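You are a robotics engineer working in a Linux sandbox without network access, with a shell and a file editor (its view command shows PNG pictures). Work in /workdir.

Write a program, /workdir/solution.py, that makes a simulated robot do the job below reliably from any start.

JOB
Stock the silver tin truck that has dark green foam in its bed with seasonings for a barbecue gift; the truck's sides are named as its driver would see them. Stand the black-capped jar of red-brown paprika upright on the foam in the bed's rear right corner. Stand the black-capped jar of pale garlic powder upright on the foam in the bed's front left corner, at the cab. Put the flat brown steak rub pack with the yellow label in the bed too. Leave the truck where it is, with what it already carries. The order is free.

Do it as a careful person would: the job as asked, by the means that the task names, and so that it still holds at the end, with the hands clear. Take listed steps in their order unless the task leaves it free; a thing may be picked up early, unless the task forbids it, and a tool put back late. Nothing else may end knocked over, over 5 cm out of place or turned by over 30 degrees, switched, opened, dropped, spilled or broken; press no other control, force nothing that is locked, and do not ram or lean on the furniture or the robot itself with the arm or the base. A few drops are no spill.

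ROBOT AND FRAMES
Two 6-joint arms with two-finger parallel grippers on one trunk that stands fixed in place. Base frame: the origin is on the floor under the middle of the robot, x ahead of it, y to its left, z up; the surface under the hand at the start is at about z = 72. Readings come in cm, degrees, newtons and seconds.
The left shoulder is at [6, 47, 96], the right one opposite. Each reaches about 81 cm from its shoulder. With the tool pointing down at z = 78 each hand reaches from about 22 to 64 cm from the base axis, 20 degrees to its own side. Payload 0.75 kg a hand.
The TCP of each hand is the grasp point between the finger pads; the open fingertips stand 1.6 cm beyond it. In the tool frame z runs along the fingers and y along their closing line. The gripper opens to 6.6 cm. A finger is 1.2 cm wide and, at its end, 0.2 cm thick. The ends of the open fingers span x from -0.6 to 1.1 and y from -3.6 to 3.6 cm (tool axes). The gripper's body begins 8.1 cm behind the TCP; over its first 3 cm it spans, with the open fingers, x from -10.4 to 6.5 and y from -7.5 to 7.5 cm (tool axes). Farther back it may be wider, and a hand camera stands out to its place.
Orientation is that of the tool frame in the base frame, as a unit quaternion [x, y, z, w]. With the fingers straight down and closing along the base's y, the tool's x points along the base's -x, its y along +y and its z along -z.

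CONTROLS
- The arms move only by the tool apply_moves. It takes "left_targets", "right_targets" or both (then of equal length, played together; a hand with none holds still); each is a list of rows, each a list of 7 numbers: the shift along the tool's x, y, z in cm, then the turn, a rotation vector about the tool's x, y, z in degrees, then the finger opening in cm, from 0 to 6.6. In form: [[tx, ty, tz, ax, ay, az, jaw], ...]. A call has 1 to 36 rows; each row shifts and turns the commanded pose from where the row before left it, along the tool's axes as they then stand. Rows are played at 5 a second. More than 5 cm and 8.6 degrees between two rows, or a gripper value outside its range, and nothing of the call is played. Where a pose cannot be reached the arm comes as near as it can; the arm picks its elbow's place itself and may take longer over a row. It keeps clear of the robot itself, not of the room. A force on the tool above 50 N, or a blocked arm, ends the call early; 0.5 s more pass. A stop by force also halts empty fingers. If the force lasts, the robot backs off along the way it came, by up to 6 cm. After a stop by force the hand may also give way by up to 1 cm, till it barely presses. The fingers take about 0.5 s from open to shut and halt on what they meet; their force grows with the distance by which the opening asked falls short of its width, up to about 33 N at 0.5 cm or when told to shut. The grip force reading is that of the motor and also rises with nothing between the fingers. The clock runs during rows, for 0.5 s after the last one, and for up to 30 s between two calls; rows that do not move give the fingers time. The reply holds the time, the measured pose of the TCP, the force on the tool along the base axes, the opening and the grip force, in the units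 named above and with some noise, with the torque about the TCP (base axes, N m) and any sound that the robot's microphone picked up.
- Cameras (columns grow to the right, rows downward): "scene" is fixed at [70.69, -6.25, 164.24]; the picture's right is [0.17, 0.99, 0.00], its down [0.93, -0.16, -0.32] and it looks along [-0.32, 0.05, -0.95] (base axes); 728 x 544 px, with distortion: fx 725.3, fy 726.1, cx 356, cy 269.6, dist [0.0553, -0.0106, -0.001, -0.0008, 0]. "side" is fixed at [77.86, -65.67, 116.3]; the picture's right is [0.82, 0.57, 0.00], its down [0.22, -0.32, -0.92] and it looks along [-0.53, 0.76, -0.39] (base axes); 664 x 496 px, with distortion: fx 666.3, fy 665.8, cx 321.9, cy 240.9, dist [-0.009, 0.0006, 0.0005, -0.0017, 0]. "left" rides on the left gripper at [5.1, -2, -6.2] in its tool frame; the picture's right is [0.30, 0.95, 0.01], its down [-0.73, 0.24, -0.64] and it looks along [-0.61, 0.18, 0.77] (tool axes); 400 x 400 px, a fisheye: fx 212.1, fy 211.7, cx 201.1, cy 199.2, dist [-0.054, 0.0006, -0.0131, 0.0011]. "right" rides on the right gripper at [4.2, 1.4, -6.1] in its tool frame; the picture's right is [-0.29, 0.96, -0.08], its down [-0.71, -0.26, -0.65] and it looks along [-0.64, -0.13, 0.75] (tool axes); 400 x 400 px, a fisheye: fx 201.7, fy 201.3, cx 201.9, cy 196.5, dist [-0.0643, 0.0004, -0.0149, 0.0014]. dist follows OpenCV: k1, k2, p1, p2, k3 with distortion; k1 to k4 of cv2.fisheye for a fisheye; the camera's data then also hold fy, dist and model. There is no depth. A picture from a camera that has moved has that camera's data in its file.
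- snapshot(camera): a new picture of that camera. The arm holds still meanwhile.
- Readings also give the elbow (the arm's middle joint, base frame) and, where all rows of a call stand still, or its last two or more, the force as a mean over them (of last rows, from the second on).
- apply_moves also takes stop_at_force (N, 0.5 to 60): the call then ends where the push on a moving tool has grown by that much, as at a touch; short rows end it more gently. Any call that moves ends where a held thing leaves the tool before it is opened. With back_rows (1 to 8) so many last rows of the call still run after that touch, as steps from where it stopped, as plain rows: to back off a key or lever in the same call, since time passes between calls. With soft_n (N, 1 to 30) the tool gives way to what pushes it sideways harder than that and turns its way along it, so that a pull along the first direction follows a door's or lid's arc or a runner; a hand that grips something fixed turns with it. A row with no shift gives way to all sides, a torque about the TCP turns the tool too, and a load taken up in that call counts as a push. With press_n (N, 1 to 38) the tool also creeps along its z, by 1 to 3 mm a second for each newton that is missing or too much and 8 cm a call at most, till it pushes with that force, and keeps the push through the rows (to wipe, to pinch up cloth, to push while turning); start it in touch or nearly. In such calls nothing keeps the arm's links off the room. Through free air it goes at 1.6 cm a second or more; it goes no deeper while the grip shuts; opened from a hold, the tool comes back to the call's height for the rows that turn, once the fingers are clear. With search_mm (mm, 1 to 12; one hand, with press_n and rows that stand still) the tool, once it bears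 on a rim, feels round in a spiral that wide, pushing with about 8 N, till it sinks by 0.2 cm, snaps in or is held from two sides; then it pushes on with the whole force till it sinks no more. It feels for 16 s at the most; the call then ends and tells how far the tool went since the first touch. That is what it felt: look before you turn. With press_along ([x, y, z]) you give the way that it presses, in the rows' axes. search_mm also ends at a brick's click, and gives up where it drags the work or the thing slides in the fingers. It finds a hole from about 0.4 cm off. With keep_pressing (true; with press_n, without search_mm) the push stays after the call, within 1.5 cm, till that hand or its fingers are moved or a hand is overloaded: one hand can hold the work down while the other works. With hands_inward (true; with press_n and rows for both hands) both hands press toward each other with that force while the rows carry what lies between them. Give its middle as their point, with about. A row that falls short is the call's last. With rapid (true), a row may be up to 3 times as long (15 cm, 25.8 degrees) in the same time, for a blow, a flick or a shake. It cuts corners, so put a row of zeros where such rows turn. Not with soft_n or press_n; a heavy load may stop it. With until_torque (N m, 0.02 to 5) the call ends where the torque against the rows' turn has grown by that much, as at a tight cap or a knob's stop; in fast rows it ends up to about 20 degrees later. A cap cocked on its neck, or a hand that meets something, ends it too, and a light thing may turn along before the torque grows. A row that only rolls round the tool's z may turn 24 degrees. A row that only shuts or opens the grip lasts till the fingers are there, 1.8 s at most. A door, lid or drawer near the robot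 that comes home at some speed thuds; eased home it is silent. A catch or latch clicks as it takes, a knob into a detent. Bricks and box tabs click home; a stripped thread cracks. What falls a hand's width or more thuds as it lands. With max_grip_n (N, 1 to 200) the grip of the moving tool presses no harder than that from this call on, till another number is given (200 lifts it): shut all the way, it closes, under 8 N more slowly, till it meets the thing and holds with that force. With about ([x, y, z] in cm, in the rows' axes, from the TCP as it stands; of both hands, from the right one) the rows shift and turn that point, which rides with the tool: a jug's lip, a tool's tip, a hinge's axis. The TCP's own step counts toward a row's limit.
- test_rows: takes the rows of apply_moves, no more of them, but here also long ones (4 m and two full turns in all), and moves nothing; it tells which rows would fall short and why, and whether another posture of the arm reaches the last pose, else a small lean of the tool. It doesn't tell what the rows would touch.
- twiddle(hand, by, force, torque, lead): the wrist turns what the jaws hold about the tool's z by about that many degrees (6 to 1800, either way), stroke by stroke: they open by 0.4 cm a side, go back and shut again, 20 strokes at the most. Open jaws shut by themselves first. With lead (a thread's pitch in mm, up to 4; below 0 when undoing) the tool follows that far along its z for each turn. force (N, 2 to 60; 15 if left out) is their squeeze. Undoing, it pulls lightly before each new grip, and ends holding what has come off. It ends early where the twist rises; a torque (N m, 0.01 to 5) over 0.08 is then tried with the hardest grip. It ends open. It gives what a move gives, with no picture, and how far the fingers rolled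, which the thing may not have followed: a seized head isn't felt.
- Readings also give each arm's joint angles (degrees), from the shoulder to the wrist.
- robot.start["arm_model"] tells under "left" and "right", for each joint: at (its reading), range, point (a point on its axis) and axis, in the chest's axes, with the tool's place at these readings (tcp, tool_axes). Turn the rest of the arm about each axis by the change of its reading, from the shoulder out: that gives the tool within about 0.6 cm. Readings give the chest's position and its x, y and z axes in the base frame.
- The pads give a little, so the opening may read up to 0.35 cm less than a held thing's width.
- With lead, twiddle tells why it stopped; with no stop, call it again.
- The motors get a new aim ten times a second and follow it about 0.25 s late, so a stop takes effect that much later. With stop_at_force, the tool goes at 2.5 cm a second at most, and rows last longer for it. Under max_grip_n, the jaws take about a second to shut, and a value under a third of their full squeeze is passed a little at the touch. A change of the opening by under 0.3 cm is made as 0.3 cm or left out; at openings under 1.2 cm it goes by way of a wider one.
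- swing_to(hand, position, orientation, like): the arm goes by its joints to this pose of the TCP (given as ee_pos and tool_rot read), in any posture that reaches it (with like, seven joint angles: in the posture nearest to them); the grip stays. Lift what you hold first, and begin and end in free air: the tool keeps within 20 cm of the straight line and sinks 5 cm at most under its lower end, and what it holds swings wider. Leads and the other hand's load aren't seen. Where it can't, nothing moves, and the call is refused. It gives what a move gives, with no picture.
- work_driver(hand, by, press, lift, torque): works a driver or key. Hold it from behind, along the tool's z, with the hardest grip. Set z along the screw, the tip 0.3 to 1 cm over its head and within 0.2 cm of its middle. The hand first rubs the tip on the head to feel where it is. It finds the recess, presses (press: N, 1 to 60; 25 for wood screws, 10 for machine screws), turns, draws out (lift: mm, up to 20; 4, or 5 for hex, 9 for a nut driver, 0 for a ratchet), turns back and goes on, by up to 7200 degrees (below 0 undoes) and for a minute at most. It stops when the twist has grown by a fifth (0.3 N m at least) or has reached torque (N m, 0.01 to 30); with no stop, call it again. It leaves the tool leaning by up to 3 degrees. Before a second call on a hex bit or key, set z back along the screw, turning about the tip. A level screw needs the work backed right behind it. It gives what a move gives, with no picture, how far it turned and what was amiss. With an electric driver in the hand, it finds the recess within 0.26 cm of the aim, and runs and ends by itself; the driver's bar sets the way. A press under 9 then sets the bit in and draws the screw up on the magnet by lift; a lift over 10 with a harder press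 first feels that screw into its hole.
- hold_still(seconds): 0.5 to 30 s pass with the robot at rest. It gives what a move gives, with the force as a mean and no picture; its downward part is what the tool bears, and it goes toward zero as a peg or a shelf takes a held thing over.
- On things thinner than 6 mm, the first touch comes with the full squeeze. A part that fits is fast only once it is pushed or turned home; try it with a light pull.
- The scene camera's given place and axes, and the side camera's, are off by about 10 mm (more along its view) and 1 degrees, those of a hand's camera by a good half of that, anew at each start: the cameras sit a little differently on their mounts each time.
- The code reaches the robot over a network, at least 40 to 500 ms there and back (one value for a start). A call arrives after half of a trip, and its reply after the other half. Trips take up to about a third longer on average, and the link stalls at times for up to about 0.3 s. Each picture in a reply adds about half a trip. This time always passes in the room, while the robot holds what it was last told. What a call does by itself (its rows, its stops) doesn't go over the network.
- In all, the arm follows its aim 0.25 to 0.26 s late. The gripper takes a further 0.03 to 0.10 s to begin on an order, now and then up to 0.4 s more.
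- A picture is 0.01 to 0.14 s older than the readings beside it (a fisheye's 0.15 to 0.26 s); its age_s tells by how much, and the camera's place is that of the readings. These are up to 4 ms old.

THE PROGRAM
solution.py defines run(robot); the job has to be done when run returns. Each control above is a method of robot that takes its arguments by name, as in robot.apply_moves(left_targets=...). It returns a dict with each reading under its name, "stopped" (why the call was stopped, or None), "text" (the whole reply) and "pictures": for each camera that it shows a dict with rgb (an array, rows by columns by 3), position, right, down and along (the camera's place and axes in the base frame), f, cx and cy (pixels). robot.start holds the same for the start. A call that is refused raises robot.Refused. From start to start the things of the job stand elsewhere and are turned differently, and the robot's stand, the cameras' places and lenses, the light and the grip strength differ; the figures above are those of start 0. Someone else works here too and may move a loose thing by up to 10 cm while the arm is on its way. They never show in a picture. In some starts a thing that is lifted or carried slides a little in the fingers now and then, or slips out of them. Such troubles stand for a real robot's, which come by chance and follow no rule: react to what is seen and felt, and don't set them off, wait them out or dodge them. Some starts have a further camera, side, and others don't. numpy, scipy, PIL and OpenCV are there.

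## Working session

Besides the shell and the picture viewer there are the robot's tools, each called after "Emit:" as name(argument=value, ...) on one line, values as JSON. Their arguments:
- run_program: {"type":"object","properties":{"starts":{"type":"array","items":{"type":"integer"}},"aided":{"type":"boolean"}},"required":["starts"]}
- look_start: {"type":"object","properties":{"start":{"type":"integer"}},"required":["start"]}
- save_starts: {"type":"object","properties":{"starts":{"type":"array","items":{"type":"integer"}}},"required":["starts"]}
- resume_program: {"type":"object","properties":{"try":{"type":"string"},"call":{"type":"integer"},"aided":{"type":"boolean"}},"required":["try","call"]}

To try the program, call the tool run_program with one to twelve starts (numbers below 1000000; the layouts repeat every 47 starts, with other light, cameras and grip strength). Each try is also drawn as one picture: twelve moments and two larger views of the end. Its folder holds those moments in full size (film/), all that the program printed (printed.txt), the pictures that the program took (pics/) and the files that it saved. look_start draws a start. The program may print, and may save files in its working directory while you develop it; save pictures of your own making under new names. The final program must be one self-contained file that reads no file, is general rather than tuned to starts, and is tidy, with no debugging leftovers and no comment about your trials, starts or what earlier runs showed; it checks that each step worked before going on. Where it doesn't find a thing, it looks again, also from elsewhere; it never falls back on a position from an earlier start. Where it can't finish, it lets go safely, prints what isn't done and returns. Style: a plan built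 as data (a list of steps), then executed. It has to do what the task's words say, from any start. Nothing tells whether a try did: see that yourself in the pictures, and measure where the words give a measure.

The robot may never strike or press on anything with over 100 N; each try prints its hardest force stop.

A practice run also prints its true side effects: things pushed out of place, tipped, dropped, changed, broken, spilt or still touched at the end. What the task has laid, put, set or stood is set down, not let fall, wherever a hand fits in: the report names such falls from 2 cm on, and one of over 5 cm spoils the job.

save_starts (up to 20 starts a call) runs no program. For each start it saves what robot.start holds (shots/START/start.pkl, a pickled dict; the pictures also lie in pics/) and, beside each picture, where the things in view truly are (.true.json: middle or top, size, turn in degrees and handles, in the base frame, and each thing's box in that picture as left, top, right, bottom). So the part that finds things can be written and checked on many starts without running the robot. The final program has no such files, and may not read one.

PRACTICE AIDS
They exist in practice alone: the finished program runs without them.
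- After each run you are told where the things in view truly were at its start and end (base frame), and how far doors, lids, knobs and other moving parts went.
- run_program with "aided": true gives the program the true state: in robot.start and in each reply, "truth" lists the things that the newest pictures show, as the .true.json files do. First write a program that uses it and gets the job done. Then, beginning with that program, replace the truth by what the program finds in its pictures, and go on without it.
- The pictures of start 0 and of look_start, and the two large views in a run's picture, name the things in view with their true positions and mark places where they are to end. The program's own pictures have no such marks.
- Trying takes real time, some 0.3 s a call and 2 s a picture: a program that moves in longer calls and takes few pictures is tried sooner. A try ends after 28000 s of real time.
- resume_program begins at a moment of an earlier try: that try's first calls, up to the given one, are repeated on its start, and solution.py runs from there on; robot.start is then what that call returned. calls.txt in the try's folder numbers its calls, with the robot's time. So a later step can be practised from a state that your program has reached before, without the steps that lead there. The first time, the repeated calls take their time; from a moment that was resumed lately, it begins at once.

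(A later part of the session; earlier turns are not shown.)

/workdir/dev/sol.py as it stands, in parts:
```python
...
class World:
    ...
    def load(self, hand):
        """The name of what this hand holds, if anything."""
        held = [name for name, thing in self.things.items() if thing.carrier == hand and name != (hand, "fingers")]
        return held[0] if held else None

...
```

```bash
cd /workdir && cat src/h_job.py; cat dev/build.py dev/o.sh dev/hook.py dev/rec.py
```

```text
# ---------------------------------------------------------------- the job

def turned(postures, yaws):
    """These postures, either way round, in each of these directions."""
    return [turn(yaw * Z) @ posture @ turn(flip * Z) for yaw in yaws for posture in postures for flip in (0, 180)]


@dataclass
class Site:
    """A place on the truck or the table, in its frame."""
    carrier: str
    place: tuple
    stances: list                       # the poses that a thing may have there
    precision: float
    approach: tuple = ((0, 0, 3.5),)    # where the thing passes on its way, relative to the place


@dataclass
class Step:
    """Stand a thing on a site."""
    name: str
    shape: Shape
    site: Site
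    leeway: float       # how far from the place it may end
    most_lean: float


# The jars go into the hollows in the foam. The garlic jar comes in low and from the side,
# so that it eases the paper shreds next to its hollow aside instead of landing on them.
PLAN = [
    Step("garlic jar", Jar(red=False),
         Site("truck", (5.8, 2.65, -0.47), turned([UPRIGHT], range(0, 180, 6)), precision=0.11,
              approach=((-2.2, -4, 3.5), (-1.8, -4, 1.3), (-0.2, -2.6, 1.05), (-0.1, -1.2, 1), (0, 0.1, 1))),
         leeway=1.5, most_lean=4),
    Step("paprika jar", Jar(red=True),
         Site("truck", (-5.25, -2.42, -0.3), turned([UPRIGHT], range(0, 180, 6)), precision=0.2),
         leeway=1.5, most_lean=6),
    Step("steak rub pack", Pack(),
         Site("truck", (2.4, -2.3, 0), turned([UPRIGHT], range(60, 121, 10))
              + turned(Pack.postures[1:], (82, 90, 98, 262, 270, 278)), precision=0.3),
         leeway=12, most_lean=180),
]
ATTEMPTS = 10
TRUCK_VIEWS = [(0, 20, 30), (-35, 30, 23), (0, 38, 23), (40, 30, 22), (10, 10, 23)]    # swing, tilt, reach
LOOKOUTS = [(38, 28), (38, -22), (33, 2), (30, -12), (50, -35), (50, 35), (28, -38), (28, 38), (55, 5), (55, -12)]


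class Job:
    def __init__(self, robot):
        self.rig = Rig(robot)
        self.world = self.rig.world
        self.views = []         # pictures that show things where they now are
        self.sure = set()       # things whose place is known
        self.approved = set()   # things seen in their places since anything was last moved
        self.pattern = None     # of the thing that was picked last
        self.attempts = collections.Counter()

    # Moving and looking

    def travel(self, hand, target):
        """Up, across and down."""
        rig = self.rig
        for pose in overpass(self.world, hand, rig.tool(hand), target, rig.openings[hand]) + [target]:
            if not np.allclose(relative(pose, rig.tool(hand)), np.eye(4), atol=[0.05, 0.05, 0.05, 1]):
                rig.move(hand, pose, 1.6 if self.world.load(hand) else 2.5)

    def lift(self, hand, rise):
        self.rig.move(hand, raised(self.rig.chains[hand], self.rig.tool(hand), rise), 0.6)

    def park(self, *hands):
        for hand in hands:
            side = 1 if hand == "left" else -1
            target = tool_pose((40, 46 * side, 102), -50 * side, 12)
            if distance(self.rig.tool(hand), target) > 7:
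                self.travel(hand, target)

    def go(self, hand, target):
        self.park(*(other for other in HANDS if other != hand))
        self.travel(hand, target)

    def look_at(self, point, swing, tilt, reach, hand=None, name=None):
        hand = hand or HANDS[int(point[1] < 0)]
        self.go(hand, vantage(self.world, hand, np.array(point), swing, tilt, reach, name))
        self.views.append(self.rig.snapshot(hand))
        return self.views[-1]

    def look_afresh(self):
        self.park(*HANDS)
        self.views = [self.rig.snapshot(camera) for camera in ("scene", *HANDS)]

    def look_further(self, count):
        x, y = LOOKOUTS[count % len(LOOKOUTS)]
        self.look_at((x, y, self.world.table_height() + 4), -30 * np.sign(y), 20, 30)

    # Finding things

    def survey(self):
        """Find the truck, and calibrate both arms and all cameras on it."""
        def agreement(view):
            return find_truck(self.world, view) and all(self.calibrate(hand) for hand in HANDS)

        self.look_afresh()
        for count in range(len(LOOKOUTS)):
            if self.world.best_of(agreement, [self.views[-1 if count else 0]]):
                self.sure.add("truck")
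                for other in range(3):
                    self.look_further(other)
                return
            self.look_further(-1 - count)
        raise Setback("the truck was not found")

    def calibrate(self, hand):
        middle = apply(self.world.pose("truck"), (2, 0, 1))
        return self.world.calibrate([self.look_at(middle, *wishes, hand) for wishes in TRUCK_VIEWS])

    def follow_truck(self, view):
        """Check, in this view or else by the other cameras, where the truck is: it rolls at the lightest touch."""
        self.world.belief.loosen(("truck", "pose"), [0.2, 0, 0, 0, 0, 0])
        others = (self.rig.snapshot(camera) for camera in ("scene", *HANDS) if camera != view.camera)
        if not any(self.track([shot], "truck", [(0.03, 0.1), (0.5, 2), (2, 6)], outline_support, 0.55)
                   for shot in itertools.chain([view], others)):
            self.sure.discard("truck")
            raise Setback("the truck is no longer where it was")

    def track(self, views, name, doubts, judge, least=0.0):
        """Confirm a thing, allowing for more and more of a shift and a turn. Tells whether it is there."""
        def support(option):
            (rank, doubt), order = option
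            self.world.doubt(name, *doubt)
            return judge(self.world, order, name) * 0.88 ** rank

        self.world.attend(views[-1])
        return self.world.best_of(support, itertools.product(enumerate(doubts), itertools.permutations(views)), least)

    def has_stayed(self, view, name):
        """Whether a thing is still where it was. If so, the view adds to what is known of it."""
        def is_near(pose):
            seen = self.track([view], name, [(0.1, 1), (0.8, 10), (2.5, 20)], outline_support)
            return seen and np.linalg.norm(apply(self.world.pose(name) - pose, 6 * Z)) < 0.8

        return self.world.best_of(is_near, [self.world.pose(name)])

    def inspect(self, name, swing=0):
        """Look closely from two sides at where a thing should be. Tells whether it is there."""
        middle = apply(self.world.pose(name), 4.5 * Z)
        views = [self.look_at(middle, swing + side, 30, 24 if swing else 19, name=name) for side in (35, -35)]
        if not in_bed(self.world, middle):
            return self.track(views, name, [(0, 0), (1, 20)], confirm, self.world.things[name].shape.least_support)
        self.follow_truck(views[-1])
        return self.track(views, name, [(0.1, 2, 0.1, 1), (1, 20, 0.3, 6)], confirm, 0.25)

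    def locate(self, step):
        """Find a thing in the pictures at hand, or else in more and more new ones."""
        world, name = self.world, step.name
        refuted = [world.pose(other) for other in self.sure - {"truck"}]
        if self.attempts[name]:
            self.look_afresh()
        if name in world.things:
            for swing in (30, -30):
                self.look_at((*world.pose(name)[:2, 3], world.table_height() + 4), swing, 30, 30)
        for count in range(len(LOOKOUTS)):
            before, table = world.belief, world.pose("table")
            if find(world, self.views, name, step.shape, refuted):
                guess, world.belief = table @ world.hold(name), before    # only the close views are fit to measure it
                suppose(world, name, step.shape, guess, 0.4)
                if self.inspect(name, world.random.uniform(-60, 60) if count else 0):
                    self.sure.add(name)
                    return
                refuted += [guess] * (count % 2)
                del world.things[name]
            self.look_further(count + 3)
        raise Setback(f"the {name} was not found")

    # Handling things

    def pick(self, step, grip):
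        world, rig, name, hand = self.world, self.rig, step.name, grip.hand
        self.go(hand, raised(rig.chains[hand], world.pose(name) @ grip.pose, 7))
        rig.set_jaws(hand, grip.opening)
        self.sure.discard(name)
        for rise in (4.5, 0, 0):
            view = rig.snapshot(hand)
            if not self.has_stayed(view, name) and self.attempts[name] < ATTEMPTS // 2:
                raise Setback(f"the {name} is no longer where it was")
            self.pattern = Pattern(world, view, name)
            rig.settle(hand, raised(rig.chains[hand], world.pose(name) @ grip.pose, rise))
        world.hand_over(name, hand, rig)
        rig.set_jaws(hand, 0, rows=6, max_grip_n=GENTLE_GRIP)
        if abs(rig.openings[hand] - grip.width) > 0.7:
            self.let_go(hand)
            raise Setback(f"the fingers missed the {name}")
        rig.set_jaws(hand, 0, rows=2, max_grip_n=FULL_GRIP)
        self.lift(hand, 2)
        self.watch(hand)

    def watch(self, hand, carrier="table"):
        """See how the hand holds its load, and where the truck is if it goes there. Tells whether the load was seen."""
        name, view = self.world.load(hand), self.rig.snapshot(hand)
        if not self.rig.holds(hand):
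            raise Setback(f"the {name} has slipped out of the fingers")
        doubts = [(0.03, 0.3), (0.8, 8, 0.03, 1), (0.8, 30, 0.03, 1)]
        if seen := self.pattern.follow(view) or self.track([view], name, doubts, confirm, 0.3):
            self.pattern = Pattern(self.world, view, name)
        if carrier == "truck":
            if not seen and self.attempts[name] < ATTEMPTS // 2:
                raise Setback(f"the {name} has shifted in the fingers")
            self.follow_truck(view)
        return seen

    def put_down(self, hand, sites):
        """Put the load on the first of these sites that the grip allows."""
        world, rig, name = self.world, self.rig, self.world.load(hand)
        for site in sites:
            cost, index = cheapest_hold(world, hand, name, self.poses_on(site), np.linalg.inv(world.hold(name)),
                                        rig.openings[hand] + 0.3, -0.15)
            if cost < np.inf:
                break
        else:
            raise Setback(f"the {name} cannot be put there with this grip")
        sole, depth = np.linalg.inv(site.stances[index])[:3, 3], -site.place[2]

        def tool_for(offset):
            offset = world.pose(site.carrier)[:3, :3] @ offset
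            return shift(*offset) @ self.poses_on(site)[index] @ np.linalg.inv(world.hold(name))

        def miss():
            return apply(world.pose(name, rig) - self.poses_on(site)[index], sole)

        def bring_to(offset, tolerance):
            self.watch(hand, site.carrier)
            rig.settle(hand, tool_for(offset), apply(world.hold(name), sole), tolerance, 0.5)

        self.go(hand, raised(rig.chains[hand], tool_for(site.approach[0]), 4.5))
        if site.carrier == "table" and not self.watch(hand):
            return self.release(hand)
        for offset in site.approach:
            bring_to(offset, 0.25)
        for _ in range(5):
            bring_to((depth + 1.4) * Z, 0.4)
            bring_to((depth + 0.5) * Z, site.precision)
            rig.move(hand, shift(*-miss() - 0.5 * Z) @ rig.tool(hand), 0.25)
            self.watch(hand, site.carrier)
            if np.all(np.abs(miss()[:2]) < site.precision + 0.35) and miss()[2] < site.precision + 0.2:
                break
        if miss()[2] > 0.9 and site.carrier == "truck":
            raise Setback(f"something keeps the {name} off the foam")
        self.let_go(hand, site.carrier)
        view = rig.snapshot(hand)
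        if site.carrier == "truck":
            self.follow_truck(view)
        if not self.pattern.follow(view) and not self.inspect(name):
            raise Setback(f"the {name} did not stay where it was put")
        if site.carrier == "table":
            drift = (apply(world.pose(name), sole) - site.place)[:2]
            suppose(world, name, world.things[name].shape, shift(*drift) @ self.poses_on(site)[index], 0.2)
        self.sure.add(name)

    def release(self, hand):
        """Lower what the hand may hold, step by step, until it bears on something, and let go."""
        rig = self.rig
        while rig.holds(hand) and clearances(self.world, hand, [rig.tool(hand)], rig.openings[hand])[0] > 0:
            before = rig.tool(hand)
            rig.move(hand, shift(z=-0.8) @ before, 0.3)
            if before[2, 3] - rig.tool(hand)[2, 3] < 0.35:
                break
        self.let_go(hand)

    def let_go(self, hand, carrier="table"):
        """Open the fingers as far as there is room, and draw them back."""
        world, rig, name = self.world, self.rig, self.world.load(hand)
        if name:
            world.hand_over(name, carrier, rig)
        openings = np.minimum(OPEN, rig.openings[hand] + np.array([2.4, 1.7, 1.1]))
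        roomy = [opening for opening in openings if clearances(world, hand, [rig.tool(hand)], opening, name)[0] > 0]
        rig.set_jaws(hand, max(roomy, default=openings[-1]))
        self.lift(hand, 4.5)
        rig.set_jaws(hand, OPEN, rows=1)

    def poses_on(self, site):
        foot = self.world.pose(site.carrier) @ shift(*site.place * self.world.scale(site.carrier))
        return foot @ np.array(site.stances)

    def bare_sites(self, name):
        """Sites on the table: for standing a thing up, and for laying a fallen one so that it can be stood up."""
        world, pose = self.world, self.world.pose(name, self.rig)
        spot = bare_spot(world, self.views, name) * (1, 1, 0)
        yield (standing := Site("table", spot, turned([UPRIGHT], range(0, 180, 15)), precision=0.5))
        if lean(pose) > 45:
            posture = world.things[name].shape.fallen(bearing(pose[2, 1::-1]))
            sites = [Site("table", spot, turned([posture], [yaw]), precision=0.5) for yaw in range(0, 360, 30)]
            costs = [best_grip(world, name, self.poses_on(site)[0], self.poses_on(standing)).cost for site in sites]
            yield from (sites[index] for index in np.argsort(costs))

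    def stock(self, step):
        """Take a thing to its site, or else put it where it can be taken better. A fallen jar is stood up first."""
        world, name, pose = self.world, step.name, self.world.pose(step.name)
        most_cost = best_grip(world, name, pose, self.poses_on(step.site), reach_thing=False).cost + 3.5
        if lean(pose) > 45:
            most_cost = np.inf if step.most_lean > 45 else 0
        for site in itertools.chain([step.site], self.bare_sites(name)):
            grip = best_grip(world, name, pose, self.poses_on(site))
            if grip.cost < (most_cost if site is step.site else np.inf):
                self.pick(step, grip)
                return self.put_down(grip.hand, [site])
        self.sure.discard(name)
        raise Setback(f"no hand can take the {name}")

    def free_hand(self, hand):
        """After a setback: stand aside what the hand still holds, or else set it down where it is."""
        rig = self.rig
        if rig.jaws[hand] < OPEN:
            rig.set_jaws(hand, rig.jaws[hand])
        for _ in range(2):
            if (name := self.world.load(hand)) and rig.holds(hand):
                succeeds(self.put_down, hand, self.bare_sites(name))
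        if rig.jaws[hand] < OPEN:
            self.release(hand)

    # The plan

    def is_done(self, step):
        """Whether a thing is known to be in its place. A slight lean matters less the more often it was mended."""
        if not self.sure >= {step.name, "truck"}:
            return False
        pose = self.world.pose(step.name)
        miss = relative(self.world.placement("truck"), pose)[:3, 3] - step.site.place
        return (in_bed(self.world, apply(pose, 4 * Z)) and np.linalg.norm(miss) < step.leeway
                and lean(pose) < step.most_lean + 0.6 * self.attempts[step.name])

    def review(self, step):
        """Look again at a thing that has been put in its place, and from other sides if that leaves a doubt."""
        def is_in_place(swing):
            return self.inspect(step.name, swing) and self.is_done(step)

        if not any(self.world.best_of(is_in_place, [swing]) for swing in (0, 50, -50)):
            self.sure.discard(step.name)
            raise Setback(f"the {step.name} is no longer as it was put")
        self.approved.add(step.name)

    def advance(self, step):
        """Do the next thing that this step needs."""
        for hand in HANDS:
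            self.free_hand(hand)
        if "truck" not in self.sure:
            self.survey()
        elif step.name not in self.sure:
            self.locate(step)
        elif not self.is_done(step):
            self.attempts[step.name] += 1
            self.approved.clear()
            self.stock(step)
        else:
            self.review(step)

    def execute(self, plan):
        """First find all things, then take them to their places, then review them."""
        while steps := [s for s in plan if s.name not in self.approved and self.attempts[s.name] < ATTEMPTS]:
            unsure = [step for step in steps if step.name not in self.sure]
            step = unsure[-1] if unsure else min(steps, key=self.is_done)
            if not succeeds(self.advance, step):
                self.attempts[step.name] += 1
        for hand in HANDS:
            if not any(succeeds(self.free_hand, hand) and succeeds(self.park, hand) for _ in range(2)):
                print(f"Not done: the {hand} hand is not clear.")
        for step in plan:
            if not self.is_done(step):
                print(f"Not done: the {step.name} is not in its place.")


def run(robot):
    Job(robot).execute(PLAN)
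import glob,sys
src=''.join(open(f).read() for f in sorted(glob.glob('/workdir/src/*.py')))
open('/workdir/dev/sol.py','w').write(src)
if len(sys.argv)>1:
    open('/workdir/solution.py','w').write(src+''.join(open('/workdir/dev/'+f).read() for f in sys.argv[1:] if f!='final'))
#!/bin/bash
# o.sh RUN from to [grep]
awk -v a=${2:-0} -v b=${3:-9999} '$1>=a && $1<=b' /workdir/runs/$1/out.txt | grep -E "${4:-.}" | sed -E 's/^ *([0-9]+) +[0-9]+/\1/; s/ +/ /g; s/\[ /[/g; s/ \]/]/g; s/([^0-9])0\./\1./g; s/ ln\[-?\. -?\.\]//; s/ (jar|rub pack)//g' | cut -c1-${W:-150}
import traceback
_run=run
def run(robot):
    R=Recorder(robot); G=globals(); S=dict(job=None,notes=[],fits=[])
    def pr(*a): R.pr(f"{len(R.LOG)-1:3d} {R.last['time_s']:4.0f}",' '.join(f'{x:.2f}' if isinstance(x,float) else str(x) for x in a))
    G['pr']=pr
    def tru(n):
        T=R.T; w=S['job'].world
        if n not in w.things or 'truck' not in w.things or n=='truck': return ''
        P=relative(w.pose('truck'),w.pose(n,S['job'].rig)); o=f' est{P[:3,3]} ln{lean(P):.0f}'
        if n in T and 'gift truck bed' in T:
            b=T['gift truck bed']; t=T[n]; c=apply(np.linalg.inv(shift(*b['top'])@turn(b['yaw']*Z)),t['centre'])
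            o+=f" err{apply(P,max(t['size'])/2*Z)-c} tilt{t['tilt']} low{t['foot_top_z'][0]-b['top'][2]:.1f}"+('' if t in R.truth else ' (old)')
        return o
    G['tru']=tru
    def dump(w): return copy.deepcopy((w.belief.__dict__,{n:(type(t.shape).__name__,t.shape.__dict__,t.carrier,t.pose) for n,t in w.things.items()}))
    def mark(w):
        e=[e for e in R.LOG if e['kind']=='snap'][-1]; e['world']=dump(w)
    def hook(o,n,pre=None,post=None):
        f=G[n] if o is None else getattr(o,n)
        def g(*a,**k):
            if pre: pre(*a,**k)
            r=f(*a,**k)
            if post: post(r,*a,**k)
            return r
        G.__setitem__(n,g) if o is None else setattr(o,n,g)
    G['hook']=hook
    def notes():
        n,S['notes']=S['notes'],[]; return np.array(n)
    hook(Job,'__init__',post=lambda r,j,*a:S.update(job=j))
    for n in('survey','locate','pick','put_down','let_go','release','review'):
        hook(Job,n,pre=lambda j,*a,n=n,**k:pr('>',n,*[getattr(x,'name',getattr(x,'carrier',x)) for x in a[:2] if isinstance(x,(str,Step,Site))]))
    hook(Setback,'__init__',pre=lambda s,*a:pr('!!',*a))
    hook(Fit,'__init__',post=lambda r,f,*a:S.update(fit=f))
    hook(World,'calibrate',post=lambda r,w,v:(pr('cal',v[0].camera,float(r),100*w.belief['workplace']),mark(w)))
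    def fnd(r,w,v,n,*a):
        N=notes()
        if n=='truck': S.setdefault('ft',[]).append(r)
        else: pr('find',n[:3],N,tru(n))
    hook(None,'find',post=fnd)
    hook(None,'find_truck',post=lambda r,w,v:pr('find truck',np.array(S.pop('ft')),100*w.belief['workplace']))
    hook(None,'confirm',post=lambda r,*a:S['notes'].append(r))
    hook(None,'outline_support',post=lambda r,*a:S['notes'].append(S['fit'].quality))
    hook(Rig,'snapshot',post=lambda r,g,c:R.LOG[-1].update(prior=dump(g.world)))
    def trk(r,j,v,n,*a,**k):
        N=notes(); mark(j.world)
        if n=='truck' and N[0]>.68 and r==N[0]: return
        pr('trk' if len(v)==1 else 'insp',n[:3],v[0].camera[0],float(r),N,tru(n),*([(100*(j.world.scale(n)-1))[[0,2]].round()] if len(v)>1 else []))
    hook(Job,'track',post=trk)
    pf=Pattern.follow
    def fol(p,v):
        w=p.world; sh=p.shown(v); a=w.pose(p.name,v)
        def sc(): return float(unit(v.contrasts(w.pixels(v,apply(w.placement(p.name,v),p.pairs[:,sh]))))@unit(p.contrasts[sh])) if sh.any() else 0.
        s0=sc(); r=pf(p,v); mark(w); d=relative(a,w.pose(p.name,v))
        pr('pat',p.name[:3],s0,*(['LOST',sh.sum()] if not r else [] if np.allclose(d,np.eye(4)) else ['->',sc(),d[:3,3].round(1),turn_of(d).round()]),tru(p.name))
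        return r
    Pattern.follow=fol
    hook(None,'best_grip',post=lambda r,w,n,p,g,**k:pr('grip',n[:3],'ideal' if k else '',float(r.cost),r.hand,*([round((180-lean(r.pose))*-np.sign(r.pose[2,0])),r.pose[2,3],r.width] if r.pose is not None else [])))
    hook(Rig,'nudge',pre=lambda g,h,p,o:S.setdefault('miss',[]).append(o))
    def stl(r,g,h,t,point=np.zeros(3),*a,**k): pr('settle',*[(10*m).round(1) for m in S.pop('miss',[])+[apply(t,point)-apply(g.tool(h),point)]])
    hook(Rig,'settle',post=stl)
    if 'extra' in G: G['extra'](R,S)
    try: _run(R)
    except Exception: R.pr(traceback.format_exc()[-1200:]); print('CRASH')
    finally:
        for st in PLAN: pr('end',st.name[:3],tru(st.name))
        import resource; u=resource.getrusage(0); pr('mem',u.ru_maxrss//1024,'cpu',round(u.ru_utime))
        R.save()


import pickle
class Recorder:
    def __init__(s,robot): s.r=robot; s.start=robot.start; s.Refused=robot.Refused; s.LOG=[dict(kind='start',r=robot.start)]; s.last=robot.start; s.tag=''; s.T={}; s.tr(robot.start); s.out=open('out.txt','w')
    def pr(s,*a): print(*a,file=s.out,flush=True)
    def tr(s,r):
        s.truth=r.get('truth',[])
        for t in s.truth: s.T[t['name']]=t
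    def apply_moves(s,**k):
        r=s.last=s.r.apply_moves(**k); s.tr(r); s.LOG.append(dict(kind='go',r=r,k=k)); return r
    def snapshot(s,camera):
        r=s.r.snapshot(camera=camera); s.tr(r); s.LOG.append(dict(kind='snap',r=r,cam=camera,tag=s.tag,last=s.last)); return r
    def save(s): pickle.dump(s.LOG,open('log.pkl','wb'))
np.set_printoptions(suppress=True,linewidth=200,precision=2)
```

Emit:
run_program(starts=[64,98,244,33], aided=true)

```text
start 64: the program ran to its end; ended at 532 s after 196 calls; force stops 0; side effects: none; picture: runs/027_start64/film.png
truly, at the start (base frame, cm): paprika jar middle [41.0, -28.2, 77.4], turned -57.0 degrees; truck bed's rear right corner top [49.3, 6.8, 77.0], turned -94.0 degrees; garlic jar middle [38.0, 22.5, 77.2], turned 112.0 degrees; truck bed's front left corner top [53.6, -4.6, 76.8], turned -94.0 degrees; steak rub pack middle [26.5, -12.1, 77.2], turned 47.0 degrees; gift truck bed top [51.4, 1.4, 77.3], turned -94.0 degrees; jar cap middle [41.0, -28.2, 81.4], turned -57.0 degrees; paper shred tuft middle [53.0, -30.8, 73.7]; mint candy bar middle [45.6, -37.3, 73.4], turned -147.0 degrees; gift truck front right wheel middle [43.7, -12.9, 75.2], turned to 0.0 degrees (shut 0.0, open 360.0); jar cap middle [38.0, 22.5, 81.2], turned 112.0 degrees; tin gift truck middle [51.0, -4.0, 79.1], turned -94.0 degrees; gift truck front left wheel middle [57.0, -13.9, 75.2], turned to 0.0 degrees (shut 0.0, open 360.0); cherry candy bar middle [53.2, -44.7, 73.4], turned -101.0 degrees; gift truck rear right wheel middle [45.1, 6.2, 75.2], turned to 0.0 degrees (shut 0.0, open 360.0); wooden heart middle [43.3, -48.1, 73.0], turned -45.0 degrees
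truly, at the end (base frame, cm): paprika jar middle [49.4, 7.0, 81.6], turned -97.0 degrees; truck bed's rear right corner top [49.3, 6.5, 77.0], turned -94.0 degrees; garlic jar middle [53.7, -4.9, 81.3], turned 156.0 degrees; truck bed's front left corner top [53.7, -4.9, 76.8], turned -94.0 degrees; steak rub pack middle [49.1, -1.2, 81.8], turned 147.0 degrees; gift truck bed top [51.4, 1.1, 77.3], turned -94.0 degrees; wooden heart middle [43.3, -48.1, 73.0], turned -45.0 degrees; box lid middle [57.3, 57.9, 81.9], turned -49.0 degrees; mint candy bar middle [45.6, -37.3, 73.4], turned -147.0 degrees; stick-on gift bow middle [51.3, 45.0, 73.7], turned -59.0 degrees; cherry candy bar middle [53.2, -44.7, 73.4], turned -101.0 degrees; gift box middle [57.3, 57.9, 77.3], turned -49.0 degrees; paper shred tuft middle [53.0, -30.8, 73.7]; glue gun switch middle [61.4, -64.9, 82.1], slid to 0.0 (shut 0.0, open 0.9); wooden heart middle [58.4, -52.4, 73.0], turned -88.0 degrees; hot glue stick middle [62.9, -64.3, 81.0], turned 50.0 degrees
truly, parts that move: gift truck front right wheel turns from 0 (shut) to 360 (open) degrees: 0 at the start, 0 to 5.6 on the way, 5.5 at the end; gift truck front left wheel turns from 0 (shut) to 360 (open) degrees: 0 at the start, 0 to 5.6 on the way, 5.6 at the end; gift truck rear right wheel turns from 0 (shut) to 360 (open) degrees: 0 at the start, 0 to 6.5 on the way, 5.5 at the end; glue gun switch slides from 0 (shut) to 9 (open) mm: 0 at the start, 0 to 0 on the way, 0 at the end; gift truck rear left wheel turns from 0 (shut) to 360 (open) degrees: 0 at the start, 0 to 6.5 on the way, 5.5 at the end

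start 98: the program ran to its end; ended at 490 s after 183 calls; force stops 0; side effects: none; picture: runs/027_start98/film.png
truly, at the start (base frame, cm): paprika jar middle [37.7, -21.7, 74.5], turned -131.0 degrees; truck bed's rear right corner top [40.9, 13.7, 74.2], turned -74.0 degrees; garlic jar middle [37.2, 29.0, 74.4], turned -22.0 degrees; truck bed's front left corner top [48.6, 4.8, 74.0], turned -74.0 degrees; steak rub pack middle [24.7, -20.8, 74.3], turned -168.0 degrees; gift truck bed top [44.6, 9.5, 74.5], turned -74.0 degrees; jar cap middle [37.7, -21.7, 78.5], turned -131.0 degrees; jar cap middle [37.2, 29.0, 78.2], turned -22.0 degrees; lemon candy bar middle [47.2, 12.9, 76.9], turned 12.0 degrees; cocoa candy bar middle [47.7, 11.3, 76.9], turned 12.0 degrees; gift truck rear right wheel middle [37.2, 11.8, 72.5], turned to 0.0 degrees (shut 0.0, open 360.0); paper shred tuft middle [47.2, 15.9, 75.0]; floral foam block middle [44.6, 9.5, 73.1], turned -74.0 degrees; gift truck front right wheel middle [42.3, -6.0, 72.5], turned to 0.0 degrees (shut 0.0, open 360.0); paper shred tuft middle [48.4, 7.9, 75.1]; tin gift truck middle [46.0, 4.5, 76.2], turned -74.0 degrees
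truly, at the end (base frame, cm): paprika jar middle [41.1, 13.9, 78.7], turned -44.0 degrees; truck bed's rear right corner top [41.0, 13.5, 74.2], turned -74.0 degrees; garlic jar middle [48.6, 4.5, 78.4], turned 5.0 degrees; truck bed's front left corner top [48.7, 4.5, 74.0], turned -74.0 degrees; steak rub pack middle [43.2, 6.6, 78.7], turned 48.0 degrees; gift truck bed top [44.7, 9.3, 74.5], turned -74.0 degrees; box lid middle [52.7, 54.1, 78.8], turned -139.0 degrees; stick-on gift bow middle [43.3, 42.3, 71.0], turned -108.0 degrees; mint candy bar middle [42.1, -38.7, 70.7], turned -70.0 degrees; hot glue stick middle [57.9, -52.9, 75.4], turned -165.0 degrees; wooden heart middle [45.4, -52.3, 70.4], turned -96.0 degrees; gift box middle [52.7, 54.1, 74.4], turned -139.0 degrees; hot glue stick middle [59.0, -50.9, 75.4], turned 106.0 degrees; glue gun switch middle [58.5, -62.3, 79.1], slid to 0.0 (shut 0.0, open 0.8); wooden heart middle [51.2, -47.1, 70.4], turned -94.0 degrees; hot glue stick middle [59.9, -54.0, 75.4], turned -74.0 degrees
truly, parts that move: gift truck rear right wheel turns from 0 (shut) to 360 (open) degrees: 0 at the start, 0 to 5.6 on the way, 5.6 at the end; gift truck front right wheel turns from 0 (shut) to 360 (open) degrees: 0 at the start, 0 to 5.6 on the way, 5.6 at the end; glue gun switch slides from 0 (shut) to 8 (open) mm: 0 at the start, 0 to 0 on the way, 0 at the end; gift truck rear left wheel turns from 0 (shut) to 360 (open) degrees: 0 at the start, 0 to 6.1 on the way, 5.6 at the end; gift truck front left wheel turns from 0 (shut) to 360 (open) degrees: 0 at the start, 0 to 6.1 on the way, 5.6 at the end

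start 244: the program ran to its end; ended at 589 s after 221 calls; force stops 0; side effects: none; picture: runs/027_start244/film.png
truly, at the start (base frame, cm): paprika jar middle [47.0, -15.2, 76.6], turned 116.0 degrees; truck bed's rear right corner top [48.7, 13.2, 76.3], turned -90.0 degrees; garlic jar middle [41.0, 38.7, 76.5], turned 81.0 degrees; truck bed's front left corner top [53.7, 2.2, 76.1], turned -90.0 degrees; steak rub pack middle [29.1, -12.2, 76.3], turned -128.0 degrees; gift truck bed top [51.1, 8.0, 76.6], turned -90.0 degrees; jar cap middle [47.0, -15.2, 80.7], turned 116.0 degrees; gift truck rear right wheel middle [44.5, 12.4, 74.5], turned to 0.0 degrees (shut 0.0, open 360.0); gift truck front right wheel middle [44.4, -6.6, 74.5], turned to 0.0 degrees (shut 0.0, open 360.0); lemon candy bar middle [54.7, 10.6, 79.1], turned 5.0 degrees; jar cap middle [41.0, 38.7, 80.4], turned 81.0 degrees; tin gift truck middle [51.0, 2.7, 78.3], turned -90.0 degrees; cocoa candy bar middle [54.7, 8.9, 79.1], turned 5.0 degrees; floral foam block middle [51.1, 8.0, 75.1], turned -90.0 degrees; paper shred tuft middle [55.4, 13.5, 77.0]; paper shred tuft middle [54.5, 5.3, 77.2]
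truly, at the end (base frame, cm): paprika jar middle [48.9, 13.3, 80.9], turned 140.0 degrees; truck bed's rear right corner top [48.7, 13.4, 76.3], turned -91.0 degrees; garlic jar middle [53.6, 2.4, 80.5], turned -40.0 degrees; truck bed's front left corner top [53.6, 2.4, 76.1], turned -91.0 degrees; steak rub pack middle [49.0, 5.8, 80.8], turned -151.0 degrees; gift truck bed top [51.1, 8.2, 76.6], turned -90.0 degrees; wooden heart middle [49.2, -49.2, 72.3], turned -63.0 degrees; stick-on gift bow middle [51.9, 54.7, 73.0], turned -70.0 degrees; box lid middle [53.1, 68.4, 80.9], turned -98.0 degrees; glue gun switch middle [65.3, -56.8, 81.3], slid to 0.0 (shut 0.0, open 0.9); mint candy bar middle [51.2, -32.4, 72.7], turned -90.0 degrees; wooden heart middle [58.5, -47.0, 72.3], turned -128.0 degrees; hot glue stick middle [65.1, -43.8, 77.4], turned 155.0 degrees; hot glue stick middle [65.9, -46.0, 77.4], turned -114.0 degrees; hot glue stick middle [66.7, -56.0, 80.2], turned 54.0 degrees; hot glue stick middle [67.2, -43.0, 77.4], turned 66.0 degrees
truly, parts that move: gift truck rear right wheel turns from 0 (shut) to 360 (open) degrees: 0 at the start, -5.8 to 0 on the way, -5.8 at the end; gift truck front right wheel turns from 0 (shut) to 360 (open) degrees: 0 at the start, -5.7 to 0.5 on the way, -5.7 at the end; gift truck front left wheel turns from 0 (shut) to 360 (open) degrees: 0 at the start, -5.7 to 0.5 on the way, -5.7 at the end; glue gun switch slides from 0 (shut) to 9 (open) mm: 0 at the start, 0 to 0 on the way, 0 at the end; gift truck rear left wheel turns from 0 (shut) to 360 (open) degrees: 0 at the start, -5.7 to 0.5 on the way, -5.7 at the end

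start 33: the program ran to its end; ended at 578 s after 230 calls; force stops 0; side effects: none; picture: runs/027_start33/film.png
truly, at the start (base frame, cm): paprika jar middle [48.5, -10.8, 78.6], turned -88.0 degrees; truck bed's rear right corner top [50.0, 16.2, 78.2], turned -88.0 degrees; garlic jar middle [39.2, 26.1, 78.4], turned -155.0 degrees; truck bed's front left corner top [55.6, 5.1, 78.0], turned -88.0 degrees; steak rub pack middle [44.3, -16.7, 78.4], turned -53.0 degrees; gift truck bed top [52.7, 10.9, 78.5], turned -88.0 degrees; jar cap middle [39.2, 26.1, 82.4], turned -155.0 degrees; jar cap middle [48.5, -10.8, 82.7], turned -88.0 degrees; gift truck front right wheel middle [46.4, -4.3, 76.3], turned to -0.5 degrees (shut 0.0, open 360.0); gift truck rear right wheel middle [45.8, 15.2, 76.3], turned to -0.5 degrees (shut 0.0, open 360.0); lemon candy bar middle [56.3, 13.7, 81.0], turned 25.0 degrees; cocoa candy bar middle [56.3, 12.0, 81.0], turned 25.0 degrees; paper shred tuft middle [56.8, 16.7, 79.0]; tin gift truck middle [52.8, 5.5, 80.3], turned -88.0 degrees; floral foam block middle [52.7, 10.9, 77.0], turned -88.0 degrees; paper shred tuft middle [58.2, 8.0, 80.7]
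truly, at the end (base frame, cm): paprika jar middle [50.1, 16.0, 82.9], turned -75.0 degrees; truck bed's rear right corner top [50.0, 16.0, 78.2], turned -88.0 degrees; garlic jar middle [55.7, 4.9, 82.5], turned 122.0 degrees; truck bed's front left corner top [55.6, 4.9, 78.0], turned -88.0 degrees; steak rub pack middle [50.8, 8.4, 83.0], turned -148.0 degrees; gift truck bed top [52.7, 10.7, 78.5], turned -88.0 degrees; mint candy bar middle [50.6, -35.0, 74.5], turned -151.0 degrees; wooden heart middle [55.8, -44.1, 74.1], turned -38.0 degrees; stick-on gift bow middle [57.8, 51.0, 74.8], turned -47.0 degrees; hot glue stick middle [66.0, -37.6, 79.4], turned 153.0 degrees; hot glue stick middle [66.8, -39.9, 79.4], turned -116.0 degrees; jar cap middle [49.9, 16.1, 87.1], turned -75.0 degrees; wooden heart middle [62.6, -45.9, 74.1], turned -58.0 degrees; hot glue stick middle [68.2, -36.9, 79.4], turned 64.0 degrees; hot glue stick middle [69.0, -39.2, 79.4], turned -27.0 degrees; hot glue stick middle [71.2, -54.2, 82.3], turned 56.0 degrees
truly, parts that move: gift truck front right wheel turns from 0 (shut) to 360 (open) degrees: -0.5 at the start, -0.5 to 6.3 on the way, 5.7 at the end; gift truck rear right wheel turns from 0 (shut) to 360 (open) degrees: -0.5 at the start, -0.5 to 5.8 on the way, 5.7 at the end; gift truck rear left wheel turns from 0 (shut) to 360 (open) degrees: -0.5 at the start, -0.5 to 6.3 on the way, 5.7 at the end; gift truck front left wheel turns from 0 (shut) to 360 (open) degrees: -0.5 at the start, -0.5 to 5.7 on the way, 5.7 at the end
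```

```bash
cd /workdir/dev && for s in 64 98 244 33; do echo == $s; W=170 ./o.sh 027_start$s 0 999 'find|!!|cal |end|mem|LOST'; done
```

```text
== 64
7 find truck [.69 .69 .69 .69 .69] [.47]
19 cal left .88 [.63]
34 cal right .82 [.36]
49 find ste [2.33 2.53 .5 .48 .58 .14 .39 .39 .38 .38 2.12 1.55 .17 .25 .72 .41 .99 .54 1.05 1.31 1.04 1.07 .98 .53 .81 .15 .18 .19 .71 .98] est[15.11 -23.76 -4.54] ln0 e
58 find pap [.8 .81 3.76 3.76 .1 .11 . . . . .17 .15 .21 .22 . . . . . .] est[30.25 -8.14 -4.56] ln0 err[-. .17 -.01] tilt0 low-4.6
65 find pap [.87 .88 3.76 3.76 .1 .1 .1 .02 . . . .15 .24 .12 . . . . .35 .33] est[30.25 -8.14 -4.56] ln0 err[-. .17 -.01] tilt0 low-4.6
70 find gar [4.37 4.37 .43 .44 . . . . . . . . .17 .14 . . .35 .34 . .] est[-20.1 -14.84 -4.56] ln0 err[.01 -. .04] tilt0 low-4.6
196 end gar est[5.91 2.73 -.46] ln0 err[.07 .02 .04] tilt0 low-.5
196 end pap est[-5.51 -2.18 -.35] ln2 err[.12 .07 .] tilt2 low-.4
196 end ste est[2.46 -2.24 .01] ln1 err[.01 -.05 .01] tilt0 low.0
196 mem 424 cpu 86
== 98
5 find truck [.67 .7 .66 .66 .66] [-4.12]
18 cal left .86 [-3.12]
32 cal right .76 [-3.24]
47 find ste [3.31 3.29 2.43 2.17 .4 .4 . . . . 1.96 1.63 1.68 1.7 1.79 1.72 .78 .23 .36 .13 1.14 1.05 .86 .87 .38 .74 . . .11 .11] est[23.78 -27.52 -4.4] ln0 err[.14 -.04
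56 find pap [.33 .42 1.64 1.6 . . . . . . . . .33 .68 .24 .11 .24 .58 . .] est[28.11 -15.25 -4.37] ln0 err[.02 -.01 .08] tilt0 low-4.4
63 find gar [2.83 1.56 2.76 2.78 .2 .2 .18 .18 .17 .17 . . .42 .67 .25 .1 .21 .45 . .] est[-20.82 -1.66 -4.39] ln0 err[-.04 .08 .06] tilt0 low-4.4
183 end gar est[5.54 2.39 -.44] ln1 err[-.13 .02 .01] tilt0 low-.5
183 end pap est[-5.25 -1.93 -.31] ln3 err[. .12 -.06] tilt2 low-.4
183 end ste est[2.1 -2.13 .05] ln0 err[-.1 .02 .05] tilt0 low.0
183 mem 406 cpu 71
== 244
7 find truck [.39 .39 .38 .39 .38] [-.08]
19 cal left .85 [-.62]
34 cal right .74 [-.83]
49 find ste [3.77 3.74 .26 .26 .61 .35 .29 .29 . . .54 .28 .47 .63 .39 .38 .55 .56 . . 1.34 1.38 .85 .82 .14 .14 .2 .2 .32 .32] est[20.34 -21.77 -4.5] ln0 err[.14 .23 .05
58 find pap [3.44 3.41 .5 .45 .46 .49 . . .4 .38 .25 . .21 .35 . . .45 .48 . .] est[23.12 -3.96 -4.48] ln0 err[-.08 .14 .12] tilt0 low-4.6
63 find gar [2.48 2.45 .47 .47 . . 1.98 1.93 .41 .41 . . .21 .35 . . .48 .46 . .] est[-30.8 -10.18 -4.52] ln0 err[-.1 -.08 .03] tilt0 low-4.6
221 end gar est[5.77 2.58 -.4] ln1 err[-.07 .1 .15] tilt0 low-.5
221 end pap est[-4.97 -2.02 -.32] ln2 err[-. .05 -.02] tilt2 low-.4
221 end ste est[2.45 -2.03 -.09] ln1 err[. -.01 -.04] tilt0 low-.1
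221 mem 422 cpu 96
== 33
6 find truck [.78 .77 .77 .8 .77] [2.06]
18 cal left .88 [1.95]
33 cal right .79 [1.72]
48 find ste [2.11 2.59 .21 .22 . . . . .36 .36 .96 .5 .89 1.21 .39 .55 .24 .47 .74 .72 2.92 2.92 2.44 2.48 1.26 1.19 1.09 1.08 .46 .3] est[25.7 -10.13 -2.79] ln90 err[2.9
58 find ste [3.22 3.49 .25 .26 .21 .21 .21 .53 .36 .36 .99 .52 .89 .85 .58 .69 .76 1.19 .24 .19 2.87 2.92 1.34 1.23 1.18 1.11 .47 .2 .39 .93] est[27.3 -9.38 -4.64] ln0 er
64 find pap [.93 .66 2.92 1.18 . . 1.89 1.88 .12 .12 . . . . . . . . . .] est[21.45 -4.87 -4.65] ln0 err[-.09 .08 -.] tilt0 low-4.7
69 find gar [4.63 4.63 1.89 1.88 .22 .22 . . . . . . .36 .33 . . .3 .16 .15 .16] est[-15.65 -12.94 -4.63] ln0 err[.01 .02 .02] tilt0 low-4.7
230 end gar est[5.81 2.8 -.58] ln1 err[-.05 .03 -.03] tilt0 low-.5
230 end pap est[-5.31 -2.34 -.22] ln2 err[-.07 -.06 .12] tilt2 low-.4
230 end ste est[2.22 -2. -.08] ln1 err[-.12 -. -.03] tilt0 low.0
230 mem 437 cpu 117
```

View /workdir/runs/027_start64/film.png

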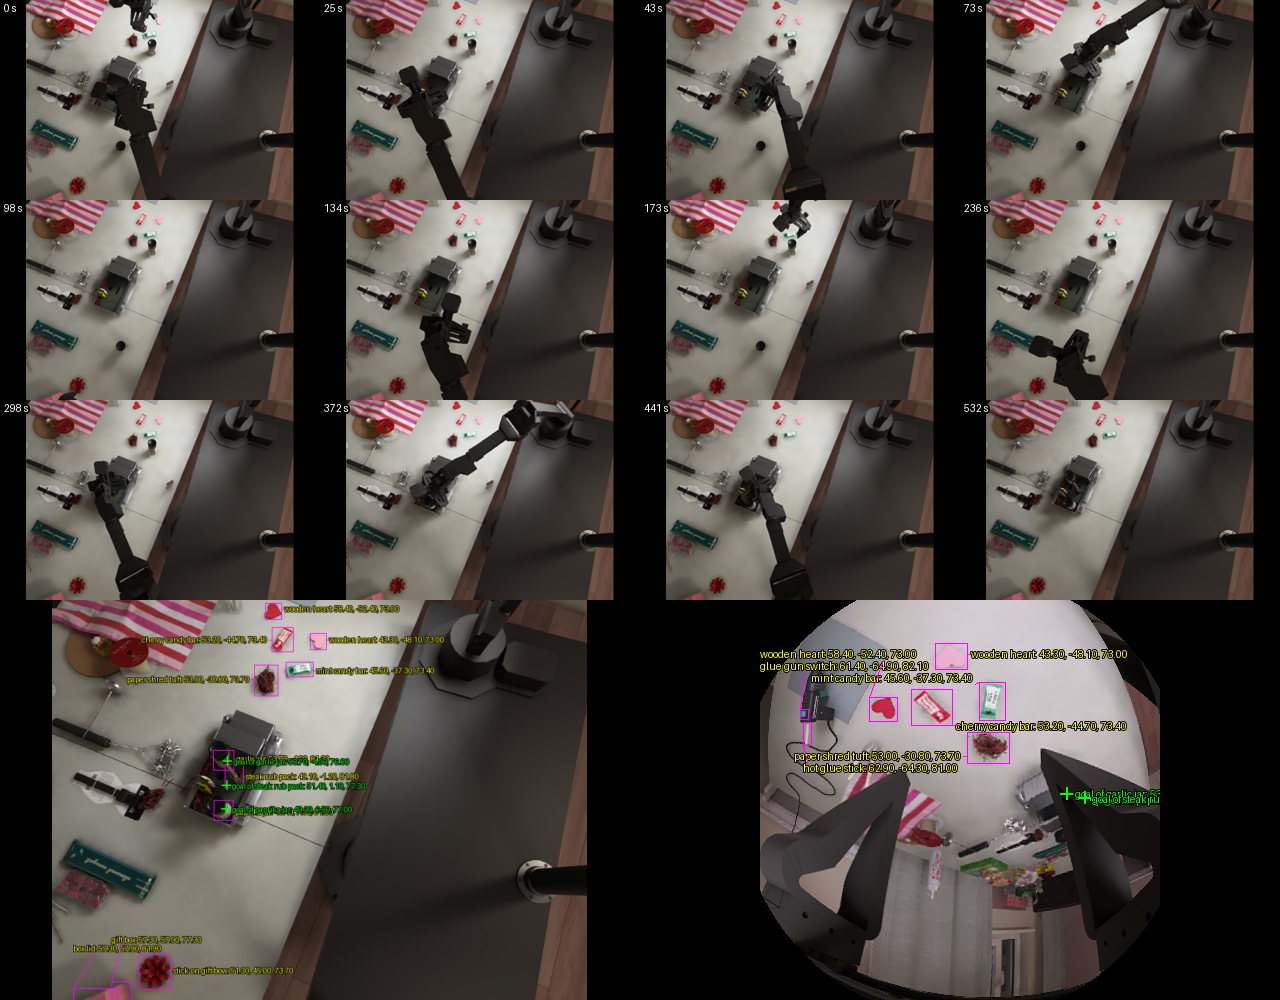

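```bash
cd /workdir/dev && cat fault.py; cat > /tmp/t.py <<'E'
import pickle,sys,numpy as np
L=pickle.load(open(f'/workdir/runs/{sys.argv[1]}/log.pkl','rb'))
last=None
for i,e in enumerate(L):
    for t in e['r'].get('truth',[]):
        if t['name']=='gift truck bed':
            p=np.array(t['top'])
            if last is None or np.linalg.norm(p-last)>0.15:
                print(i,e['kind'],p,t['yaw']); last=p
E
python3 /tmp/t.py 026_start153; python3 /tmp/t.py 026_start155; W=120 ./o.sh 026_start153 0 999 '>'
```

```text
def extra(R,S):
    """practice only: my own faults, to exercise the recovery"""
    p=R.start['left_ee_pos']; rng=np.random.default_rng(int(abs(p[0]*100)+abs(p[1]*1e4))+SEED)
    todo={st.name:rng.choice(KINDS) for st in PLAN}; pr('faults',*[f'{k[:3]}:{v}' for k,v in todo.items()])
    if list(p) in PLAIN: todo.clear()
    play=Rig.play
    def faulty(g,hand,rows,**k):
        w=g.world; n=w.load(hand); kind=todo.get(n)
        if kind in('low','mid','slide') and g.holds(hand):
            T=g.tool(hand)
            for i,r in enumerate(rows):
                T=T@twist(np.array(r[:6])); h=(T@w.hold(n))[2,3]-w.table_height()
                if h>dict(low=3.5,mid=7,slide=6)[kind]:
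                    del todo[n]; pr('FAULT',kind,n,float(h)); o=g.openings[hand]
                    if kind=='slide':
                        d=rng.uniform(.7,1.3); t=g.tool(hand); g.move(hand,shift(z=-d)@t); play(g,hand,[[0]*6+[o+.4]]*2+[[0]*7]*4); g.move(hand,t)
                        return play(g,hand,rows)
                    play(g,hand,(rows[:i]+[r[:6]+[o+1] for r in rows[i:i+2]]+[[0]*6+[o+1]]*2+[[0]*7]*4))
                    raise Setback('the held thing left the tool')
        return play(g,hand,rows,**k)
    Rig.play=faulty
    def moved(j,st):
        if todo.get(st.name)=='moved':
            del todo[st.name]; t=j.world.things[st.name]; d=rng.uniform(2,8)*level(rng.uniform(0,360)); t.pose=shift(*d)@t.pose; pr('FAULT moved',d)
    hook(Job,'stock',pre=moved)
    watch=Job.watch
    def blind(j,hand,carrier='table'):
        g=j.rig; n=j.world.load(hand)
        if todo.get(n)=='blind' and carrier=='table':
            todo[n]='blind2'; d=rng.uniform(0,2.5); t=j.world.things[n]; t.pose=t.pose@shift(z=d); pr('FAULT blind',d); return False
        if todo.get(n)=='blind2':
            if carrier=='truck': raise Setback('shifted')
            del todo[n]; return False
        return watch(j,hand,carrier)
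    Job.watch=blind
SEED=2; KINDS=['blind','mid','slide','blind']
PLAIN=[[34.18, 9.26, 100.08], [32.21, 14.85, 101.53]]
0 start [50.3 18.7 77.5] -71.0
117 go [50.4 18.5 77.5] -71.0
123 go [50.7 18.1 77.5] -72.0
128 go [50.8 17.8 77.5] -72.0
129 go [50.9 17.5 77.5] -72.0
131 go [51.1 17.2 77.5] -72.0
169 go [51.3 16.9 77.5] -72.0
171 go [51.2 17.1 77.5] -72.0
198 go [51.4 16.8 77.5] -72.0
200 go [51.4 17.  77.5] -73.0
0 start [54.9  7.9 75. ] -88.0
94 go [55.   7.7 75. ] -88.0
100 go [55.1  7.5 75. ] -89.0
103 go [55.   7.2 75. ] -88.0
192 go [55.1  6.8 75. ] -89.0
0 > survey
50 > locate steak
58 > locate paprika
63 > locate garlic
85 > pick garlic
98 pat gar .62 -> .95 [. -.2 .] [-. . -.] est[-17.59 -8.47 -2.63] ln0 err[.06 -.16 .07] tilt0 low-2.7
98 > put_down left
139 > let_go left truck
143 pat gar .67 -> .84 [. . -.] [-1. 1. -1.] est[5.87 2.64 -.53] ln1 err[.06 -.09 -.03] tilt0 low-.5
143 > pick paprika
159 > put_down left
170 > let_go left truck
174 pat pap .56 -> .76 [-.1 . -.] [1. -1. -.] est[-5.24 -2.4 -.25] ln2 err[-.06 .08 .05] tilt2 low-.4
174 > pick steak
188 pat ste .27 -> .94 [.1 -.1 .1] [. -. -.] est[14.8 -23.6 -2.39] ln1 err[.05 .08 .06] tilt1 low-2.4
188 > put_down left
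199 > let_go left truck
203 pat ste .59 -> .78 [-. -. -.] [1. . -.] est[2.39 -2.27 .01] ln0 err[.03 -.11 .06] tilt0 low.0
203 > review garlic
209 > review paprika
213 > review steak
```

```bash
cd /workdir/dev && W=150 ./o.sh 026_start153 98 143; python3 rp.py 026_start153 116 122 127 130 2>&1 | tail -3; cat rp.py | head -40
```

```text
98 pat gar .62 -> .95 [. -.2 .] [-. . -.] est[-17.59 -8.47 -2.63] ln0 err[.06 -.16 .07] tilt0 low-2.7
98 > put_down left
101 pat gar .86 est[3.36 -1.29 6.87] ln1 err[-.06 .04 -.03] tilt1 low6.8
102 settle [.4 .4 .3]
103 pat gar .91 est[3.6 -1.38 3.] ln0 err[-.06 -.01 -.] tilt0 low3.0
104 settle [.1 -.4 -.8]
105 pat gar .96 est[3.93 -1.31 .9] ln0 err[-.07 -.04 -.] tilt0 low.9
106 settle [-.5 .9 -.2]
107 pat gar .95 est[5.7 .11 .59] ln0 err[-.08 -.03 -.01] tilt0 low.6
108 settle [.1 -1.1 1.3]
109 pat gar .97 est[5.59 1.52 .42] ln0 err[-.08 -.01 .02] tilt1 low.4
110 settle [.5 1.3 .3]
111 pat gar .97 est[5.89 2.71 .51] ln0 err[-.06 -.1 .01] tilt0 low.5
112 settle [-.8 .6 -.5]
113 pat gar .99 est[5.84 2.78 1.44] ln0 err[-.1 -.06 .04] tilt0 low1.4
122 settle [1.9 -.6 1.] [2. -2. 4.4] [-3. 1.7 -2.5] [-2.5 2.4 -2.4] [.8 -1.3 .7] [1. -1.1 1.3] [-1.1 .9 .1] [-1.1 .8 .2] [2. .1 .5]
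124 pat gar .96 est[6.13 2.67 -.01] ln0 err[.75 .11 -.01] tilt0 low.0
125 pat gar .99 est[5.46 2.67 -.02] ln0 err[.08 .11 -.02] tilt0 low.0
126 settle [-1.8 -2.6 1.5]
127 pat gar .97 est[5.61 2.93 1.25] ln0 err[.07 -.01 .05] tilt1 low1.2
130 settle [1.8 -1.1 5.2] [1.5 .4 4.5] [-.1 -.5 2.2]
132 pat gar .96 est[6.17 2.85 -.03] ln0 err[.91 .01 -.03] tilt1 low.0
133 pat gar .99 est[5.34 2.84 -.03] ln0 err[.08 . -.03] tilt1 low-.1
135 settle [.3 -2.6 8.4] [.5 .3 -.3]
136 pat gar .97 est[5.81 2.62 1.53] ln0 err[.06 .08 .03] tilt1 low1.4
137 settle [.7 -.3 2.3]
139 pat gar .97 est[6.01 2.78 -.48] ln0 err[.19 .11 .02] tilt1 low-.5
139 > let_go left truck
143 pat gar .67 -> .84 [. . -.] [-1. 1. -1.] est[5.87 2.64 -.53] ln1 err[.06 -.09 -.03] tilt0 low-.5
143 grip pap ideal .05 left 25 8.55 4.34
143 grip pap 1.64 left 46 8.65 4.34
143 > pick paprika
    w=setup(L[0]['r']); e=L[i]; v=mkview(w,e['cam'],e['r']['pictures'][e['cam']],e['last'])
                                           ~^^^^^^^
KeyError: 'cam'
"""show snapshots with overlay: rp.py RUN call call ...  (p-prefixed call: prior)"""
from off import *
import sol
def loadlog(run): return pickle.load(open(f'/workdir/runs/{run}/log.pkl','rb'))
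def restore(w,d):
    b,T=copy.deepcopy(d); w.belief.__dict__=b; w.things={}
    for n,(c,a,car,p) in T.items():
        s=getattr(sol,c).__new__(getattr(sol,c)); s.__dict__=a; w.things[n]=Thing(s,car,p)
def at(L,i,prior=False):
    w=setup(L[0]['r']); e=L[i]; v=mkview(w,e['cam'],e['r']['pictures'][e['cam']],e['last'])
    restore(w,e['prior'] if prior or 'world' not in e else e['world'])
    w.current=v; return w,v
if __name__=='__main__':
    ims=[];lab=[]
    for a in sys.argv[1:]:
        if '_' in a: L=loadlog(a); r=a; continue
        w,v=at(L,int(a.lstrip('pn')),a[0]=='p')
        if a[0]=='n': w.things={}
        o=draw(w,v,k=2); ims.append(o[:520,40:760] if v.fisheye else cv2.resize(o,(696,520),interpolation=cv2.INTER_AREA)); lab.append(r+' '+a)
    cv2.imwrite('/workdir/view/a.png',montage(ims,min(3,len(ims)),.7 if len(ims)>2 else 1,lab))
```

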